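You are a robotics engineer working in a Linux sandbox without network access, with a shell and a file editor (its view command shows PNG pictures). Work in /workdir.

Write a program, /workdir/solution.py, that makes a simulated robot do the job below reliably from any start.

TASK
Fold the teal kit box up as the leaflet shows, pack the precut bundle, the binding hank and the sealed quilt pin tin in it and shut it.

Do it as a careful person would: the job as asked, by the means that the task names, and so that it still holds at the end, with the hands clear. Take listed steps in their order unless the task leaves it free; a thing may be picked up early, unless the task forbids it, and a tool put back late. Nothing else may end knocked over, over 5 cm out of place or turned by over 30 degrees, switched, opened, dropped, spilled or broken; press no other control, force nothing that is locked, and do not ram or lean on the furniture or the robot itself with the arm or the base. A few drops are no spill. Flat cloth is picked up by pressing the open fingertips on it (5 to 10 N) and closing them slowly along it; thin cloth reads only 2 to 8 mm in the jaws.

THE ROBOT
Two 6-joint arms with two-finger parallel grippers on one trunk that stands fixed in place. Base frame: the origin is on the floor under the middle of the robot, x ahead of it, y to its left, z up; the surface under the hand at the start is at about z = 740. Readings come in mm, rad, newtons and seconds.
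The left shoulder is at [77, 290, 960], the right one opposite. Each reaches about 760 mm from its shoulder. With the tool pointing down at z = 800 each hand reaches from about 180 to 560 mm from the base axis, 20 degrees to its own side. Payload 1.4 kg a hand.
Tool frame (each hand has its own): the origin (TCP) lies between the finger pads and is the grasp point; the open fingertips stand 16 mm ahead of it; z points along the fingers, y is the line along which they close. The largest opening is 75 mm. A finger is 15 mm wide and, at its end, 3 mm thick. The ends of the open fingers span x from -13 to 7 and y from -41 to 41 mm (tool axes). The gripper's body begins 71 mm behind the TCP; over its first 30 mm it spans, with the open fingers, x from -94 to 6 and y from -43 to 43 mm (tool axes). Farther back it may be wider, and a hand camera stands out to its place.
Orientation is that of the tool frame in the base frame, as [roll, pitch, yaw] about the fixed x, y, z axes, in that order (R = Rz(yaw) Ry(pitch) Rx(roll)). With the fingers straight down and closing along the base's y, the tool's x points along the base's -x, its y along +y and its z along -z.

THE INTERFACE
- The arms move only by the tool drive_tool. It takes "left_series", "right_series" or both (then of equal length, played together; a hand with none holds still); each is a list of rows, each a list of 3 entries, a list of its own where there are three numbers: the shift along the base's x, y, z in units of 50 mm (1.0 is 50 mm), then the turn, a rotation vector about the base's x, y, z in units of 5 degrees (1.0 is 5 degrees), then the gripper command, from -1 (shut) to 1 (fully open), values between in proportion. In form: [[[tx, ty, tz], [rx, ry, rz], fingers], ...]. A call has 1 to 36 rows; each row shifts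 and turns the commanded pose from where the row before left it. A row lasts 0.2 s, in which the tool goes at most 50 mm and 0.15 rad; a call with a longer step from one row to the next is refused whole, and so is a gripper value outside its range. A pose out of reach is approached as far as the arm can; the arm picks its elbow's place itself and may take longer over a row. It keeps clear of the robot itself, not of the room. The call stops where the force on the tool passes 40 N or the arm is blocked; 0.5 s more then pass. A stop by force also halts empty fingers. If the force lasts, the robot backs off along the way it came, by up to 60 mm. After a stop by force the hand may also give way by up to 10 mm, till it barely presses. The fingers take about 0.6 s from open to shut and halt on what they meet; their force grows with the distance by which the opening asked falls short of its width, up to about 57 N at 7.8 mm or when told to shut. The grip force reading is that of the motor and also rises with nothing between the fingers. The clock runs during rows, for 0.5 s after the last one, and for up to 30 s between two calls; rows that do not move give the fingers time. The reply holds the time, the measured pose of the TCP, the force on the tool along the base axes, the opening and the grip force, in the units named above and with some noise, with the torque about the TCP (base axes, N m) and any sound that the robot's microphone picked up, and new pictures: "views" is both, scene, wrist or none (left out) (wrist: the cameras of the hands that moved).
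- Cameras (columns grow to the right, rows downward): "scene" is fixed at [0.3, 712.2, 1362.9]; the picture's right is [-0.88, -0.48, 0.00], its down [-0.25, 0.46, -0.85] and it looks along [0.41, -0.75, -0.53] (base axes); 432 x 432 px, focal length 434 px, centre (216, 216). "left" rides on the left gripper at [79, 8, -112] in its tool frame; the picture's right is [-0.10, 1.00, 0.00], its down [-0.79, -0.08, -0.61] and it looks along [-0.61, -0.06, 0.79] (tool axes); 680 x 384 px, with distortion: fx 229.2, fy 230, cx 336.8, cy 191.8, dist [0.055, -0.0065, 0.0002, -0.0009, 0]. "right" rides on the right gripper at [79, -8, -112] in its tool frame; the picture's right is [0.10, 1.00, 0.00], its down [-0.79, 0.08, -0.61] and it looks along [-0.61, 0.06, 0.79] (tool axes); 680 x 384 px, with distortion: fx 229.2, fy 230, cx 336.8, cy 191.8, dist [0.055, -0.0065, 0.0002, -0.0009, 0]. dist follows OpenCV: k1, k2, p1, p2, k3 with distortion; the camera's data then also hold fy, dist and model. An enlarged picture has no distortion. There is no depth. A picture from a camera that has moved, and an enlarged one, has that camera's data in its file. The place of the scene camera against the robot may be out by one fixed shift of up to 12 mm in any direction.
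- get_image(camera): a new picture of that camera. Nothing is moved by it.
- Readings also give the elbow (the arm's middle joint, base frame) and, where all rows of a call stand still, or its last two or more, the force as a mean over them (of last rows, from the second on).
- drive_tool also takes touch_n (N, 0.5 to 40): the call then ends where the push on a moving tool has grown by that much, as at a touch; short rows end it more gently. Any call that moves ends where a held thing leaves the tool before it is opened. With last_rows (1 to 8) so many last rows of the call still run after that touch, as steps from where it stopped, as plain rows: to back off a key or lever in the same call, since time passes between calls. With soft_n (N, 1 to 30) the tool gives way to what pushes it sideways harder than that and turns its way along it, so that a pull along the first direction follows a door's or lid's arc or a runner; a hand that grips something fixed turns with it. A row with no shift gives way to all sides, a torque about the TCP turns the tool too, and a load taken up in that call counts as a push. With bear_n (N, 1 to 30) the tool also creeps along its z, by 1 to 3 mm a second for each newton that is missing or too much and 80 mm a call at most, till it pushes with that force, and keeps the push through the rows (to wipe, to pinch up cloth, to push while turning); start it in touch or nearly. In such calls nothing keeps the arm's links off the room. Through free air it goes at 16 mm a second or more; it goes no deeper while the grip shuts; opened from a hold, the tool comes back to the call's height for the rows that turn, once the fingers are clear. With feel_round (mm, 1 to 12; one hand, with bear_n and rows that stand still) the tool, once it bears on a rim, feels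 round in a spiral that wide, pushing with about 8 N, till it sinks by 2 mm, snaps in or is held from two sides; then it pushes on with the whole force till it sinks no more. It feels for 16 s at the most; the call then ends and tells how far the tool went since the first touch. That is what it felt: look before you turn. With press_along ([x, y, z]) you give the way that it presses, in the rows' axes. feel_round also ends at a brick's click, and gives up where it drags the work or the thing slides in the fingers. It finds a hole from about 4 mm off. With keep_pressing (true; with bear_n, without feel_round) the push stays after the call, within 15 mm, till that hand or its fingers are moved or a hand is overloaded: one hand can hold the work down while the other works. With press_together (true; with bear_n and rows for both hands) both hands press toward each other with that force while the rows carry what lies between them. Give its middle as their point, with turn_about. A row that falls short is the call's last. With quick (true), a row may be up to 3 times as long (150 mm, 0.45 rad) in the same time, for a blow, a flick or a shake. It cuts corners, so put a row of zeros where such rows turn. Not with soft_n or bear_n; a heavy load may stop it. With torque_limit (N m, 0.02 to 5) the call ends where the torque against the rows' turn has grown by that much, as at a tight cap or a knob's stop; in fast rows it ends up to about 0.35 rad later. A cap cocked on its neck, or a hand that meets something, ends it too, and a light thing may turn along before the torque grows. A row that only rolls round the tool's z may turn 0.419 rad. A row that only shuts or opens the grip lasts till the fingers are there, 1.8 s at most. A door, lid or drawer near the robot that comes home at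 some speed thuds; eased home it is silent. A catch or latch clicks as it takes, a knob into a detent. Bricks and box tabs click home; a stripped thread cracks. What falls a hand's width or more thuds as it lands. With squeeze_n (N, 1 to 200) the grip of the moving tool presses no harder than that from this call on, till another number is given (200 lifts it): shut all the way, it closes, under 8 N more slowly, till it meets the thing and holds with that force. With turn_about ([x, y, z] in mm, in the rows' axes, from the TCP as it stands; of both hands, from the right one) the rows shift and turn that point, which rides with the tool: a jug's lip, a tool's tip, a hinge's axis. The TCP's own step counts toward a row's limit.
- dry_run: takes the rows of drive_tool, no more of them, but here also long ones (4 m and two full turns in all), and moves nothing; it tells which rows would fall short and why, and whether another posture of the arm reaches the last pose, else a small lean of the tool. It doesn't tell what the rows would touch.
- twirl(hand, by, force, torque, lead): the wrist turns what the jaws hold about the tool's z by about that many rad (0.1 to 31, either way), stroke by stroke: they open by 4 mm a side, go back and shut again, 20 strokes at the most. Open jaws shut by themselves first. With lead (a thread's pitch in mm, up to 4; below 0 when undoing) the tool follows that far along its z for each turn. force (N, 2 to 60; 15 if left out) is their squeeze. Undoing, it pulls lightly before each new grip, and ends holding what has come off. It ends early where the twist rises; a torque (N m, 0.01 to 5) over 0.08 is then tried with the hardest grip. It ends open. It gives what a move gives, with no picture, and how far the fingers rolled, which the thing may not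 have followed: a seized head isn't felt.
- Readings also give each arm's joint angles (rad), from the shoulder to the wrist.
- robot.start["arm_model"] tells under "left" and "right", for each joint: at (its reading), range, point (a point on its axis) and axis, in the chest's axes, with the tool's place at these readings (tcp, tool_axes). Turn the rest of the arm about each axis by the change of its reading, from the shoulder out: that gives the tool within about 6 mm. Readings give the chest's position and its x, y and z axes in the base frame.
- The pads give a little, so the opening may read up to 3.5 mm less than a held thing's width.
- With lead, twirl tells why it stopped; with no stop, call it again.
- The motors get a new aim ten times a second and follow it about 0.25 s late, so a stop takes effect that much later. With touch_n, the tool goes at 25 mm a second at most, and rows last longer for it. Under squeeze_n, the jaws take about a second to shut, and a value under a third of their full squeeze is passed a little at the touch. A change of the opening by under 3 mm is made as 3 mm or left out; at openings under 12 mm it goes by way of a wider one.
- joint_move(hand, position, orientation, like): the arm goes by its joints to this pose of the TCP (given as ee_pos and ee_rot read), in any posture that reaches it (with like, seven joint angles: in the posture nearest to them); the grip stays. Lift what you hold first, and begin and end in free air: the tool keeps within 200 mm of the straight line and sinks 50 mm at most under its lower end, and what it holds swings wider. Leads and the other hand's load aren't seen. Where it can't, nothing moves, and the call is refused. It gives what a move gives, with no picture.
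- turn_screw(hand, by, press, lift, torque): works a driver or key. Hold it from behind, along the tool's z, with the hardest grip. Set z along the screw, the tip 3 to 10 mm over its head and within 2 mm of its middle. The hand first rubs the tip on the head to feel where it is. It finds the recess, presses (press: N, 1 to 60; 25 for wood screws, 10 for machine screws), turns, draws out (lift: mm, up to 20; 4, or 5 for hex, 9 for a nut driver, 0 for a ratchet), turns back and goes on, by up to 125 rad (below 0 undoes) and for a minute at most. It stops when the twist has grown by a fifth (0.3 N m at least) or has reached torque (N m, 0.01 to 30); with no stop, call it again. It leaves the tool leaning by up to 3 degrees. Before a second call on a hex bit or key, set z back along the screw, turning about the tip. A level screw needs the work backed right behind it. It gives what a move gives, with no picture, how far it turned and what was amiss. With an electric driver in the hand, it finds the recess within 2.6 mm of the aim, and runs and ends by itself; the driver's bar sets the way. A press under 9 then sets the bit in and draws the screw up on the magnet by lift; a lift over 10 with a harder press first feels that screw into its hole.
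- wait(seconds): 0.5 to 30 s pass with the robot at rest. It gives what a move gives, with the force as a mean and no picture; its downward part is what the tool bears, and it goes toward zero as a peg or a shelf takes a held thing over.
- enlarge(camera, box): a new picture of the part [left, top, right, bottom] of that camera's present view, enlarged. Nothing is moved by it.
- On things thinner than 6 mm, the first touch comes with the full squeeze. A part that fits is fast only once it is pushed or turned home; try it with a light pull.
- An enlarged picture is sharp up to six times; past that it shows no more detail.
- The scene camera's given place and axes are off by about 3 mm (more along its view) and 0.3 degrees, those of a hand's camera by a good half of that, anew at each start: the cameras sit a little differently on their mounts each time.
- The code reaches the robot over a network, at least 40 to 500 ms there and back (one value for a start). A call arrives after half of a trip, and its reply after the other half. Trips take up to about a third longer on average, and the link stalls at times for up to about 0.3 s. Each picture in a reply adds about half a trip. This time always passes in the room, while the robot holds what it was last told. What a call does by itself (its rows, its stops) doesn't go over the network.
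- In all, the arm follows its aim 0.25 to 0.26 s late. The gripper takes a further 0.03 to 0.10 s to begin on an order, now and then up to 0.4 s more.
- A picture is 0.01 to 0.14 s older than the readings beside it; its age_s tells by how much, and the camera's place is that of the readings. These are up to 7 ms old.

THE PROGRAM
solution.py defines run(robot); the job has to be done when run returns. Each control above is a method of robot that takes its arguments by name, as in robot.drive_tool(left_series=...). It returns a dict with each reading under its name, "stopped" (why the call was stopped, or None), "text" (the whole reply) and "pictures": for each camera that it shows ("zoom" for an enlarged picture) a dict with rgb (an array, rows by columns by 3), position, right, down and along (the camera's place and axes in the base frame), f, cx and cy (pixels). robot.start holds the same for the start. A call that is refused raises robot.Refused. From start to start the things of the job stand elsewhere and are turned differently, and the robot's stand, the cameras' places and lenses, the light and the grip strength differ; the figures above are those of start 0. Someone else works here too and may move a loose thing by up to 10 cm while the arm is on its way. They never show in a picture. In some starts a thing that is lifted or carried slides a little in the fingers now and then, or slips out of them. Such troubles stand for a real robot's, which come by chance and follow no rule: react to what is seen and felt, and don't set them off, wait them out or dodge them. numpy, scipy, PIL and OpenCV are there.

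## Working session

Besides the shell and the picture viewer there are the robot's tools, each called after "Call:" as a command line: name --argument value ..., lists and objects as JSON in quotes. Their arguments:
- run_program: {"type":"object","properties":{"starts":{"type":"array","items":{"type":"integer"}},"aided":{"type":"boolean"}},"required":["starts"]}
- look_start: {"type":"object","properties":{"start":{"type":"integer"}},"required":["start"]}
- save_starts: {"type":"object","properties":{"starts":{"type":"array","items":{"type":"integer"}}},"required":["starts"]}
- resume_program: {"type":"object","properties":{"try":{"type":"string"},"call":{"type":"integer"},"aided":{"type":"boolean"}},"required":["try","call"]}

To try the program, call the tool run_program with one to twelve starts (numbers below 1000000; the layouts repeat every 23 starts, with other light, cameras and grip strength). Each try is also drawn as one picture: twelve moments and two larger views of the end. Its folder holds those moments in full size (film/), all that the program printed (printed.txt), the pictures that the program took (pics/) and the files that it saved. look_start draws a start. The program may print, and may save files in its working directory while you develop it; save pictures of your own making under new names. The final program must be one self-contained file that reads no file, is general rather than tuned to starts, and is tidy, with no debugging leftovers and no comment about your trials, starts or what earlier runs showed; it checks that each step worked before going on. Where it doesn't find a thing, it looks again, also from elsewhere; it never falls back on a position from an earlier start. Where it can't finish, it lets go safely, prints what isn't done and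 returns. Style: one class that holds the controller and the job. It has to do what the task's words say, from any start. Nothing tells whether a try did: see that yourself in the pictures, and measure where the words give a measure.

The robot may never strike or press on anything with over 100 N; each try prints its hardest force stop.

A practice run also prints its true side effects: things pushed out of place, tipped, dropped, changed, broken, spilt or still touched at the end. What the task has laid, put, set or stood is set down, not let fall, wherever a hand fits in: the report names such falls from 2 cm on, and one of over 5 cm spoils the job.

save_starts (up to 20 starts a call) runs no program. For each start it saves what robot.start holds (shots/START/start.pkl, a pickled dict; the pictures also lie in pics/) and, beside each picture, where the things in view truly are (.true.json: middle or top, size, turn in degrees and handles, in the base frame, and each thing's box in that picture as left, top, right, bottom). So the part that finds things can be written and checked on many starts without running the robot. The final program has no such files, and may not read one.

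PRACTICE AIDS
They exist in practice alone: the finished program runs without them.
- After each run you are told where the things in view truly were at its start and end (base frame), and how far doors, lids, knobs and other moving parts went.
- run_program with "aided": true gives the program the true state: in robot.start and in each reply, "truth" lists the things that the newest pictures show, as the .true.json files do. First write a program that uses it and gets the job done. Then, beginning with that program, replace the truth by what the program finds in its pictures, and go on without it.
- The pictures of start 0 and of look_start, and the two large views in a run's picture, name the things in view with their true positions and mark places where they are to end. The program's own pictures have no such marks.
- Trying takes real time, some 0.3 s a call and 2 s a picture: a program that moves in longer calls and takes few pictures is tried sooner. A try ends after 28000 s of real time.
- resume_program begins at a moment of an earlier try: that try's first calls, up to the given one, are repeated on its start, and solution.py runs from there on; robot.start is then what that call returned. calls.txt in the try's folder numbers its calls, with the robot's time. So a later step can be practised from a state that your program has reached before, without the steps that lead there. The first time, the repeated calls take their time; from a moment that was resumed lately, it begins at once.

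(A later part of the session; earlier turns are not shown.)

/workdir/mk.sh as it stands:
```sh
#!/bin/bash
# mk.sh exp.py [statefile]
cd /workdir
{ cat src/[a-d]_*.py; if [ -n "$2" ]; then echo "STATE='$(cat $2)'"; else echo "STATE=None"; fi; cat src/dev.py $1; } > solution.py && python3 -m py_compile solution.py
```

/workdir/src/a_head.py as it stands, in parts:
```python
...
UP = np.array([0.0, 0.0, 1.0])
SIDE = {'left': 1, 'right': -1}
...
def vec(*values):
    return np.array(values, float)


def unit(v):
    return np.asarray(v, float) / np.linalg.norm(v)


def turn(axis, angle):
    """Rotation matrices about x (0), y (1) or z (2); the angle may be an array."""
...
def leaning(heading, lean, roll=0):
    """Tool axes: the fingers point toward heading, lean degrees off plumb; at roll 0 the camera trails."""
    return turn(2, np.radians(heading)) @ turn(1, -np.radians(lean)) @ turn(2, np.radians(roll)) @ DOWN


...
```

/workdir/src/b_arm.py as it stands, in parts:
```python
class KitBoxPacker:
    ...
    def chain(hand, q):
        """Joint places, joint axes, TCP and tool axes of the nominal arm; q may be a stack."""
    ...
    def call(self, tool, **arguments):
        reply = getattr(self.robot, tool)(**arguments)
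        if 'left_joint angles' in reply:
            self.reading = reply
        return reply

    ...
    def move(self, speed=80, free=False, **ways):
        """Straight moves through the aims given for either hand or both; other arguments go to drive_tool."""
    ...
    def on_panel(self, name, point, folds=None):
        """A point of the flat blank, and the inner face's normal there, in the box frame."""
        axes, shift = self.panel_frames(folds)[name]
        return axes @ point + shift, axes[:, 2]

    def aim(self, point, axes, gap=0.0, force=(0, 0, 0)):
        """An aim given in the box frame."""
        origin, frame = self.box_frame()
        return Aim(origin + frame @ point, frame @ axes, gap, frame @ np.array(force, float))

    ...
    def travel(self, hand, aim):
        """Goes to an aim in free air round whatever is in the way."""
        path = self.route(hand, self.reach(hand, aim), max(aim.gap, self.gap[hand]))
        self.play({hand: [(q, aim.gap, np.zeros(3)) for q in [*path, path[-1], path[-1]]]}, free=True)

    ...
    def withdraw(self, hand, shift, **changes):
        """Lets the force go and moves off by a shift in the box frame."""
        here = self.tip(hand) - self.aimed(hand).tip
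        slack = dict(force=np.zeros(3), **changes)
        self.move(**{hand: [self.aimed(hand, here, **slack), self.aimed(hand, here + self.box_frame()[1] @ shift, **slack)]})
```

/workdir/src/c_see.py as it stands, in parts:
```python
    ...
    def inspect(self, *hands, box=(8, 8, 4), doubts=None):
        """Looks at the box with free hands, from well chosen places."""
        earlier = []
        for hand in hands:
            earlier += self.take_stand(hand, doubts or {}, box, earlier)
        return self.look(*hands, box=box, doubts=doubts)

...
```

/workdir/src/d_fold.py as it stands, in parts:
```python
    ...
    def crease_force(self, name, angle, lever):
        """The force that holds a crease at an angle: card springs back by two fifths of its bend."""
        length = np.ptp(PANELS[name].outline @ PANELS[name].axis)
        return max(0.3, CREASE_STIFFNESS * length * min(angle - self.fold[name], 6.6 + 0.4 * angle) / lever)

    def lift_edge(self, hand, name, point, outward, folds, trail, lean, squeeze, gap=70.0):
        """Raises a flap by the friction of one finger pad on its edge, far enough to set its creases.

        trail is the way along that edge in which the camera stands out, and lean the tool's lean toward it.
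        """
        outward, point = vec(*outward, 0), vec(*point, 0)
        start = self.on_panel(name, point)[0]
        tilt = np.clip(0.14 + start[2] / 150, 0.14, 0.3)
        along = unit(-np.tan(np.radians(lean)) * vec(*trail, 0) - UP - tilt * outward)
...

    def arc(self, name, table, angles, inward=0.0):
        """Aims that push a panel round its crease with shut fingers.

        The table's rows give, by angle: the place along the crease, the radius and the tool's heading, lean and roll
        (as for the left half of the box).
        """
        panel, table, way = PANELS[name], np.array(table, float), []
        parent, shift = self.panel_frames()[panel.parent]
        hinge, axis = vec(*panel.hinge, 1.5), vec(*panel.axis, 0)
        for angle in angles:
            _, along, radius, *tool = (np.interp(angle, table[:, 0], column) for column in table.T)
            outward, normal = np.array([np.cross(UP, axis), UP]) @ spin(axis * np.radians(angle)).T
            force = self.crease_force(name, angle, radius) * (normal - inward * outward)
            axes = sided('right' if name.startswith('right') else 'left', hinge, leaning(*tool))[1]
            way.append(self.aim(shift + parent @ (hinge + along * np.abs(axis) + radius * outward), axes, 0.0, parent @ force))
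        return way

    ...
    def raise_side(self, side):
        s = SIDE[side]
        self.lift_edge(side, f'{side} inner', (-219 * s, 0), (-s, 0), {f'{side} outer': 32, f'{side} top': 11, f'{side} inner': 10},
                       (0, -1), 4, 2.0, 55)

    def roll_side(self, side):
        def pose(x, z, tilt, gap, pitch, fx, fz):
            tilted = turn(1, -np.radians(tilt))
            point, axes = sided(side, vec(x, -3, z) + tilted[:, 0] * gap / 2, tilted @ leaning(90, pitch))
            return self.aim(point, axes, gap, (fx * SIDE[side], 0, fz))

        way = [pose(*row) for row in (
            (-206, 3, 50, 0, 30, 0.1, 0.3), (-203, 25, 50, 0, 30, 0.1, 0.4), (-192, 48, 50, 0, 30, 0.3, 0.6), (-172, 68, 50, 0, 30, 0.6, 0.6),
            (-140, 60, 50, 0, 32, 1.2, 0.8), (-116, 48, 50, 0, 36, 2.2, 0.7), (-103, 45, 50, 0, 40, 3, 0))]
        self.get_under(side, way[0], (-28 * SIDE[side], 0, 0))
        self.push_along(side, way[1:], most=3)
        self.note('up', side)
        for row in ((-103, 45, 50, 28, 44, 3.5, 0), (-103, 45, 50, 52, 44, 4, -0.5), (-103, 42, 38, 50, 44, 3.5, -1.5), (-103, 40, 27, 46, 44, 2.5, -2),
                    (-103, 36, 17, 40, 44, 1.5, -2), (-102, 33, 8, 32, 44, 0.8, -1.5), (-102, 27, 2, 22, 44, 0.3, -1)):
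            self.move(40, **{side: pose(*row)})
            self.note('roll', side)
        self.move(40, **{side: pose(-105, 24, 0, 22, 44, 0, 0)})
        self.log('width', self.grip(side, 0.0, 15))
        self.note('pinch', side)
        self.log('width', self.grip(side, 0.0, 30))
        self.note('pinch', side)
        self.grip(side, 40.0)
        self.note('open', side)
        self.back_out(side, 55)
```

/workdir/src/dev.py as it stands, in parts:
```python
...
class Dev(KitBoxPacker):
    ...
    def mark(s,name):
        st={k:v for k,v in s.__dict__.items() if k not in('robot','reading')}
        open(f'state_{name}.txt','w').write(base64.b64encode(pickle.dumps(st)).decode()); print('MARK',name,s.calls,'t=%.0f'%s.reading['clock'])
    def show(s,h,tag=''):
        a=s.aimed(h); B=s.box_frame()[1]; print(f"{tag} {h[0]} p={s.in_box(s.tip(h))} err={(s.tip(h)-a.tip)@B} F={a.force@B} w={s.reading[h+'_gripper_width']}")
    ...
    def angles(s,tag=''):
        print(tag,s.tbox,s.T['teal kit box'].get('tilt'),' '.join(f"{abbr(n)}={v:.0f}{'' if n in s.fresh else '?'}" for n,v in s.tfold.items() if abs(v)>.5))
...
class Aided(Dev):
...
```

```bash
cd /workdir
python3 - <<'E'
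p='src/d_fold.py'; s=open(p).read()
a=s.index("    def lift_edge("); b=s.index("    def arc(")
s=s[:a]+'''    def lift_edge(self, hand, name, point, outward, trail, folds, squeeze):
        """Raises a flap by the friction of one finger on its side edge, far enough to set its creases.

        outward is the normal of that edge, and trail the way along it in which the camera stands out.
        """
        outward, trail, point, gap = vec(*outward, 0), vec(*trail, 0), vec(*point, 0), 70.0
        start = self.on_panel(name, point)[0]
        along = unit(-UP - (start[2] + 12) / gap * outward)
        axes = np.column_stack([trail, np.cross(along, trail), along])
        edge = start * (1, 1, 0) - axes[:, 1] * np.sign(axes[:, 1] @ outward) * gap / 2
        self.travel(hand, self.aim(edge + 9 * outward + (30 + start[2]) * UP, axes, gap))
        self.move(40, free=True, **{hand: self.aim(edge + 9 * outward + 5 * UP, axes, gap)})
        self.move(20, **{hand: self.aim(edge + 8 * outward, axes, gap, -2.5 * UP)})
        self.show(hand, 'down')
        self.move(15, **{hand: [self.aim(edge, axes, gap, -2 * UP - 3.5 * outward)] * 2})
        self.show(hand, 'in')
        way = [self.aim(edge, axes, gap, -2 * UP - squeeze * outward)]
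        for t in np.linspace(0, 1, 8):
            place, normal = self.on_panel(name, point, {key: self.fold[key] + t * (folds[key] - self.fold[key]) for key in folds})
            way.append(self.aim(edge + place - start, axes, gap, 0.5 * normal - squeeze * outward))
        self.move(25, **{hand: way})
        self.show(hand, 'up'); self.call('get_image', camera=hand); self.angles()
        self.move(60, **{hand: way[-2:5:-1]})
        self.withdraw(hand, 18 * outward)
        self.withdraw(hand, 25 * UP)

'''+s[b:]
a=s.index("        self.lift_edge(side, f'{side} inner'"); b=s.index("    def roll_side")
s=s[:a]+'''        self.lift_edge(side, f'{side} inner', (-204 * s, -54), (0, -1), (-s, 0),
                       {f'{side} outer': 34, f'{side} top': 9, f'{side} inner': 8}, 2.3)

'''+s[b:]
open(p,'w').write(s)
E
cat > src/e1.py <<'E'
def run(robot):
    d=Aided(robot); d.fold.update({'front':75,'back':67,'lid':6})
    for k in range(3):
        d.raise_side('left'); d.inspect('left',box=(3,3,2),doubts={'left outer':6,'left top':2,'left inner':2})
        if d.on_panel('left inner',vec(-219,0,0))[0][2]>9: break
    else: return
    d.mark('c')
    d.roll_side('left'); d.mark('d')
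E
./mk.sh src/e1.py runs/039_start19/state_b.txt; python3 dry.py
```

```text
dry ok
```

Call:
resume_program --try "039_start19" --call 271 --aided true

```text
start 19: the program ran to its end; ended at 567 s after 33 calls; force stops 0; side effects: kit box is still touched; picture: runs/043_start19/film.png
truly, at the start (base frame, mm): teal kit box middle [463.0, -45.0, 741.0], turned -81.0 degrees; precut bundle middle [567.0, -341.0, 749.0], turned 65.0 degrees; teal kit box inside top [466.0, -44.0, 743.0], turned -81.0 degrees; binding hank middle [555.0, 411.0, 748.0], turned -178.0 degrees; sealed quilt pin tin middle [630.0, -224.0, 748.0], turned -167.0 degrees; teal kit box left front ear middle [357.0, 61.0, 741.0], turned to -0.0 degrees (shut 90.0, open 0.0); teal kit box left wall top middle [437.0, 113.0, 741.0], turned to 0.0 degrees (shut 90.0, open 0.0); teal kit box left inner wall middle [432.0, 144.0, 741.0], turned to 0.0 degrees (shut 90.0, open 0.0); teal kit box left outer wall middle [442.0, 81.0, 741.0], turned to -0.0 degrees (shut 90.0, open 0.0); teal kit box right front ear middle [396.0, -178.0, 741.0], turned to -0.0 degrees (shut 90.0, open 0.0); teal kit box front wall middle [376.0, -59.0, 741.0], turned to 0.0 degrees (shut 90.0, open 0.0); teal kit box left back ear middle [529.0, 88.0, 741.0], turned to 0.0 degrees (shut 90.0, open 0.0); teal kit box right outer wall middle [483.0, -171.0, 741.0], turned to -0.0 degrees (shut 90.0, open 0.0); teal kit box right wall top middle [488.0, -203.0, 741.0], turned to 0.0 degrees (shut 90.0, open 0.0); teal kit box right inner wall middle [493.0, -234.0, 741.0], turned to 0.0 degrees (shut 90.0, open 0.0); teal kit box back wall middle [550.0, -31.0, 741.0], turned to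 -0.0 degrees (shut 90.0, open 0.0)
truly, at the end (base frame, mm): teal kit box middle [447.0, 1.0, 741.0], turned -90.0 degrees; precut bundle middle [567.0, -341.0, 749.0], turned 65.0 degrees; teal kit box inside top [451.0, 1.0, 743.0], turned -90.0 degrees; binding hank middle [555.0, 411.0, 748.0], turned -178.0 degrees; sealed quilt pin tin middle [630.0, -224.0, 748.0], turned -167.0 degrees; teal kit box front wall middle [381.0, 1.0, 769.0], turned to 74.7 degrees (shut 90.0, open 0.0); teal kit box right front ear middle [373.0, -119.0, 766.0], turned to -19.3 degrees (shut 90.0, open 0.0); teal kit box right outer wall middle [448.0, -127.0, 742.0], turned to 0.0 degrees (shut 90.0, open 0.0); teal kit box left front ear middle [405.0, 101.0, 775.0], turned to 78.2 degrees (shut 90.0, open 0.0); teal kit box right wall top middle [448.0, -159.0, 742.0], turned to -0.0 degrees (shut 90.0, open 0.0); teal kit box left inner wall middle [446.0, 193.0, 742.0], turned to 0.7 degrees (shut 90.0, open 0.0); teal kit box back wall middle [517.0, 1.0, 768.0], turned to 67.3 degrees (shut 90.0, open 0.0); teal kit box left wall top middle [446.0, 161.0, 742.0], turned to 0.4 degrees (shut 90.0, open 0.0); teal kit box left outer wall middle [446.0, 128.0, 742.0], turned to 0.1 degrees (shut 90.0, open 0.0); teal kit box right back ear middle [523.0, -119.0, 765.0], turned to -12.2 degrees (shut 90.0, open 0.0); teal kit box left back ear middle [493.0, 103.0, 777.0], turned to 75.9 degrees (shut 90.0, open 0.0)
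truly, parts that move: teal kit box left front ear turns from 90 (shut) to 0 (open) degrees: -0 at the start, -0 to 78.3 on the way, 78.2 at the end; teal kit box left wall top turns from 90 (shut) to 0 (open) degrees: 0 at the start, 0 to 0.4 on the way, 0.4 at the end; teal kit box left inner wall turns from 90 (shut) to 0 (open) degrees: 0 at the start, 0 to 0.7 on the way, 0.7 at the end; teal kit box left outer wall turns from 90 (shut) to 0 (open) degrees: -0 at the start, -0 to 0.3 on the way, 0.1 at the end; teal kit box right front ear turns from 90 (shut) to 0 (open) degrees: -0 at the start, -19.4 to -0 on the way, -19.3 at the end; teal kit box front wall turns from 90 (shut) to 0 (open) degrees: 0 at the start, 0 to 74.7 on the way, 74.7 at the end; teal kit box left back ear turns from 90 (shut) to 0 (open) degrees: 0 at the start, 0 to 76 on the way, 75.9 at the end; teal kit box right outer wall turns from 90 (shut) to 0 (open) degrees: -0 at the start, -0 to -0 on the way, 0 at the end
down l p=[-204.6  -29.6    7.2] err=[-0.6 -2.1  1.3] F=[ 0.   0.  -2.5] w=70.0
in l p=[-203.6  -18.2    7.8] err=[0.4 1.3 1.9] F=[ 0.   3.5 -2. ] w=70.3
up l p=[-172.4   -1.    80.1] err=[ 5.9 18.5  4.7] F=[0.4 2.3 0.3] w=70.3
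 [445.   2. -89.] 0 front=75 back=67 lid=6? lfe=78 lbe=76 lw=13 rfe=-19 rbe=-12?
  seen 204 0.74 [1.8 1.4 0.3 1.1 1.8 1.8]
look [451.9  -0.4 -88.4] [ 6.9 -2.4  0.6] lo=1/0 lt=0/0 li=0/0
down l p=[-202.9  -29.6    8. ] err=[ 1.1 -2.   1.5] F=[ 0.   0.  -2.5] w=70.0
in l p=[-202.9  -18.8    8.2] err=[1.1 0.9 1.7] F=[ 0.   3.5 -2. ] w=70.3
up l p=[-172.9    0.    79.9] err=[ 5.4 19.6  5.2] F=[0.4 2.3 0.3] w=70.3
 [446.   1. -89.] 0 front=75 back=67 lid=6? lfe=78 lbe=76 lw=13 rfe=-19 rbe=-12?
  seen 165 0.88 [1.6 1.5 0.3 1.  1.7 1.7]
look [452.4  -0.1 -88.4] [ 6.4 -1.1  0.6] lo=1/0 lt=0/-0 li=0/0
down l p=[-204.3  -30.1    7.8] err=[-0.3 -2.5  1.1] F=[ 0.   0.  -2.5] w=70.0
in l p=[-203.7  -15.6    9.1] err=[0.3 4.  2.5] F=[-0.   3.5 -2. ] w=70.3
up l p=[-174.5   -1.4   79.3] err=[ 3.7 18.2  4.8] F=[0.4 2.3 0.3] w=70.3
 [447.   1. -90.] 0 front=75 back=67 lid=6? lfe=78 lbe=76 lw=13? li=1 rfe=-19 rbe=-12
  seen 221 0.77 [1.7 1.4 0.3 1.  1.7 1.7]
look [453.8  -1.1 -89.1] [ 6.8 -2.1  0.9] lo=0/0 lt=1/0 li=1/1
```

```bash
cd /workdir
python3 - <<'E'
p='src/d_fold.py'; s=open(p).read()
a=s.index("    def lift_edge("); b=s.index("    def arc(")
s=s[:a]+'''    def lift_edge(self, hand, name, point, folds, squeeze):
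        """Curls a short flap up by the friction of one finger on its end, far enough to set its crease."""
        outward, point, gap = vec(np.sign(point[0]), 0, 0), vec(*point, 0), 55.0
        start = self.on_panel(name, point)[0]
        axes = turn(1, np.arcsin((start[2] + 8) / gap) * outward[0]) @ leaning(90, 3)
        edge = start * (1, 1, 0) - axes[:, 1] * np.sign(axes[:, 1] @ outward) * gap / 2
        self.travel(hand, self.aim(edge + 9 * outward + (30 + start[2]) * UP, axes, gap))
        self.move(40, free=True, **{hand: self.aim(edge + 9 * outward + 5 * UP, axes, gap)})
        self.move(20, **{hand: self.aim(edge + 8 * outward, axes, gap, -2.5 * UP)})
        self.move(15, **{hand: [self.aim(edge, axes, gap, -2 * UP - 3.3 * outward)] * 2})
        self.show(hand, 'in')
        way = []
        for t in np.linspace(0, 1, 9):
            now = {key: self.fold[key] + t * (angle - self.fold[key]) for key, angle in folds.items()}
            place, normal = self.on_panel(name, point, now)
            along = self.on_panel(name, point - outward, now)[0] - place
            push = min(squeeze, 2.8 + 10 * t) * along + self.crease_force(name, now[name], 55) * normal
            way.append(self.aim(edge + place - start, axes, gap, push))
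        for leg in (way[:3],way[3:6],way[6:]):
            self.move(25, **{hand: leg})
            self.show(hand, 'up'); self.call('get_image', camera=hand); self.angles()
        self.move(60, **{hand: way[-2:2:-2]})
        self.withdraw(hand, 18 * outward + 15 * UP)

'''+s[b:]
a=s.index("        self.lift_edge(side, f'{side} inner'"); b=s.index("    def roll_side")
s=s[:a]+'''        self.lift_edge(side, f'{side} inner', (-219 * s, 0), {f'{side} top': 28, f'{side} inner': 26}, 5.5)

'''+s[b:]
open(p,'w').write(s)
E
sed -i "s/'left outer':6,'left top':2,'left inner':2/'left outer':2,'left top':5,'left inner':5/" src/e1.py
./mk.sh src/e1.py runs/039_start19/state_b.txt; python3 dry.py
```

```text
dry ok
```

Call:
resume_program --try "039_start19" --call 271 --aided true

```text
start 19: the program ran to its end; ended at 571 s after 42 calls; force stops 0; side effects: kit box is still touched; picture: runs/044_start19/film.png
truly, at the start (base frame, mm): teal kit box middle [463.0, -45.0, 741.0], turned -81.0 degrees; precut bundle middle [567.0, -341.0, 749.0], turned 65.0 degrees; teal kit box inside top [466.0, -44.0, 743.0], turned -81.0 degrees; binding hank middle [555.0, 411.0, 748.0], turned -178.0 degrees; sealed quilt pin tin middle [630.0, -224.0, 748.0], turned -167.0 degrees; teal kit box left front ear middle [357.0, 61.0, 741.0], turned to -0.0 degrees (shut 90.0, open 0.0); teal kit box left wall top middle [437.0, 113.0, 741.0], turned to 0.0 degrees (shut 90.0, open 0.0); teal kit box left inner wall middle [432.0, 144.0, 741.0], turned to 0.0 degrees (shut 90.0, open 0.0); teal kit box left outer wall middle [442.0, 81.0, 741.0], turned to -0.0 degrees (shut 90.0, open 0.0); teal kit box right front ear middle [396.0, -178.0, 741.0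], turned to -0.0 degrees (shut 90.0, open 0.0); teal kit box front wall middle [376.0, -59.0, 741.0], turned to 0.0 degrees (shut 90.0, open 0.0); teal kit box left back ear middle [529.0, 88.0, 741.0], turned to 0.0 degrees (shut 90.0, open 0.0); teal kit box right outer wall middle [483.0, -171.0, 741.0], turned to -0.0 degrees (shut 90.0, open 0.0); teal kit box right wall top middle [488.0, -203.0, 741.0], turned to 0.0 degrees (shut 90.0, open 0.0); teal kit box right inner wall middle [493.0, -234.0, 741.0], turned to 0.0 degrees (shut 90.0, open 0.0); teal kit box back wall middle [550.0, -31.0, 741.0], turned to -0.0 degrees (shut 90.0, open 0.0)
truly, at the end (base frame, mm): teal kit box middle [445.0, 2.0, 741.0], turned -88.0 degrees; precut bundle middle [567.0, -341.0, 749.0], turned 65.0 degrees; teal kit box inside top [449.0, 2.0, 743.0], turned -88.0 degrees; binding hank middle [555.0, 411.0, 748.0], turned -178.0 degrees; sealed quilt pin tin middle [630.0, -224.0, 748.0], turned -167.0 degrees; teal kit box front wall middle [378.0, 0.0, 769.0], turned to 74.7 degrees (shut 90.0, open 0.0); teal kit box right front ear middle [374.0, -120.0, 766.0], turned to -19.3 degrees (shut 90.0, open 0.0); teal kit box right outer wall middle [449.0, -126.0, 741.0], turned to 0.0 degrees (shut 90.0, open 0.0); teal kit box left front ear middle [400.0, 101.0, 775.0], turned to 78.3 degrees (shut 90.0, open 0.0); teal kit box left inner wall middle [439.0, 193.0, 743.0], turned to 0.9 degrees (shut 90.0, open 0.0); teal kit box left wall top middle [440.0, 161.0, 742.0], turned to 0.7 degrees (shut 90.0, open 0.0); teal kit box right wall top middle [450.0, -158.0, 742.0], turned to 0.0 degrees (shut 90.0, open 0.0); teal kit box back wall middle [515.0, 4.0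, 768.0], turned to 67.2 degrees (shut 90.0, open 0.0); teal kit box left outer wall middle [441.0, 129.0, 742.0], turned to 0.2 degrees (shut 90.0, open 0.0); teal kit box right back ear middle [523.0, -116.0, 765.0], turned to -12.2 degrees (shut 90.0, open 0.0); teal kit box left back ear middle [488.0, 104.0, 777.0], turned to 75.9 degrees (shut 90.0, open 0.0)
truly, parts that move: teal kit box left front ear turns from 90 (shut) to 0 (open) degrees: -0 at the start, -0 to 78.3 on the way, 78.3 at the end; teal kit box left wall top turns from 90 (shut) to 0 (open) degrees: 0 at the start, 0 to 13.2 on the way, 0.7 at the end; teal kit box left inner wall turns from 90 (shut) to 0 (open) degrees: 0 at the start, 0 to 12.6 on the way, 0.9 at the end; teal kit box left outer wall turns from 90 (shut) to 0 (open) degrees: -0 at the start, -0 to 6.5 on the way, 0.2 at the end; teal kit box right front ear turns from 90 (shut) to 0 (open) degrees: -0 at the start, -19.4 to -0 on the way, -19.3 at the end; teal kit box front wall turns from 90 (shut) to 0 (open) degrees: 0 at the start, 0 to 74.7 on the way, 74.7 at the end; teal kit box left back ear turns from 90 (shut) to 0 (open) degrees: 0 at the start, 0 to 76 on the way, 75.9 at the end; teal kit box right outer wall turns from 90 (shut) to 0 (open) degrees: -0 at the start, -0 to -0 on the way, 0 at the end
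in l p=[-190.2    2.1    5.5] err=[1.6 2.1 1.5] F=[ 3.3  0.  -2. ] w=54.9
up l p=[-189.3    1.9   14. ] err=[ 1.2  1.9 -3.9] F=[ 5.2  0.  -0.9] w=55.3
 [445.   2. -88.] 0 front=75 back=67 lid=6? lfe=78 lbe=76 lw=13? lo=2 lt=2 li=2 rfe=-19 rbe=-12
up l p=[-186.1    1.6   29. ] err=[-3.2  1.6 -8.3] F=[ 4.9 -0.  -2.5] w=55.3
 [445.   2. -88.] 0 front=75 back=67 lid=6? lfe=78 lbe=76 lw=13? lo=5 lt=8 li=7 rfe=-19 rbe=-12
up l p=[-180.3    1.7   41.5] err=[-11.2   1.7 -11.5] F=[ 3.9  0.  -3.9] w=55.3
 [445.   2. -88.] 0 front=75 back=67 lid=6? lfe=78 lbe=76 lw=13? lo=6 lt=13 li=13 rfe=-19 rbe=-12
  seen 232 0.77 [1.8 1.4 0.3 1.1 3.6 3.8]
look [451.3   0.6 -87.8] [ 6.3 -1.4  0.2] lo=0/0 lt=4/0 li=-1/1
in l p=[-190.8    0.4    7.7] err=[1.3 0.4 1.9] F=[ 3.3  0.  -2. ] w=54.9
up l p=[-189.8    0.6   13.6] err=[ 0.5  0.6 -5.2] F=[ 5.2  0.  -1.1] w=55.3
 [445.   2. -88.] 0 front=75 back=67 lid=6? lfe=78 lbe=76 lw=13? lo=3 lt=1 li=1 rfe=-19 rbe=-12
up l p=[-186.4    0.2   29. ] err=[-3.9  0.2 -7.9] F=[ 4.9  0.  -2.6] w=55.3
 [445.   2. -88.] 0 front=75 back=67 lid=6? lfe=78 lbe=76 lw=13? lo=5 lt=7 li=6 rfe=-19 rbe=-12
up l p=[-181.6    0.9   40.6] err=[-12.3   0.9 -11. ] F=[ 3.9  0.  -4. ] w=55.3
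 [445.   2. -88.] 0 front=75 back=67 lid=6? lfe=78 lbe=76 lw=13? lo=6 lt=12 li=11 rfe=-19 rbe=-12
  seen 171 0.88 [1.6 1.5 0.3 0.9 3.4 3.6]
look [450.2   0.3 -87.7] [ 5.2 -1.7  0.3] lo=0/0 lt=3/1 li=-2/1
in l p=[-190.8   -0.5    7. ] err=[ 1.2 -0.5  1.5] F=[ 3.3  0.  -2. ] w=54.9
up l p=[-189.7   -0.6   13.8] err=[ 0.7 -0.6 -5. ] F=[ 5.2 -0.  -1.1] w=55.3
 [445.   2. -88.] 0 front=75 back=67 lid=6? lfe=78 lbe=76 lw=13? lo=3 lt=2 li=2 rfe=-19 rbe=-12
up l p=[-186.1   -0.6   28.6] err=[-3.6 -0.6 -8.6] F=[ 4.9  0.  -2.6] w=55.3
 [445.   2. -88.] 0 front=75 back=67 lid=6? lfe=78 lbe=76 lw=13? lo=5 lt=7 li=6 rfe=-19 rbe=-12
up l p=[-181.     0.5   40.5] err=[-11.9   0.5 -11.6] F=[ 3.9  0.  -4. ] w=55.3
 [445.   2. -88.] 0 front=75 back=67 lid=6? lfe=78 lbe=76 lw=13? lo=6 lt=12 li=11 rfe=-19 rbe=-12
  seen 227 0.82 [1.7 1.4 0.3 1.  3.6 3.8]
look [451.7   1.  -87.8] [ 6.7 -1.   0.2] lo=0/0 lt=3/1 li=0/1
```

```bash
cd /workdir && ls src tmp | head -100 && wc -l src/*.py
```

```text
src:
a_head.py
b_arm.py
c_see.py
d_fold.py
dev.py
e1.py
e2.py
geo.py
lib0.py
lib1.py
model0.py
old
opt.py

tmp:
a.png
cal.py
dry
err.py
g1.py
g2.py
g3.py
g4.py
g5.py
g6.py
g7.py
id.py
kin0.py
o1.txt
o2.txt
off.py
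ov.py
p1.py
p2.py
p3.py
p4.py
plan.py
rect.npy
rect.py
scenes0.png
scenes1.png
state_cal19.txt
t1.py
t2.py
t3.py
t4.py
t5.py
t6.py
t7.py
t8.py
t9.py
top.py
top2.py
wide.pkl
  138 src/a_head.py
  344 src/b_arm.py
  281 src/c_see.py
  226 src/d_fold.py
   59 src/dev.py
    8 src/e1.py
   19 src/e2.py
  100 src/geo.py
  105 src/lib0.py
  145 src/lib1.py
   35 src/model0.py
   41 src/opt.py
 1501 total
```

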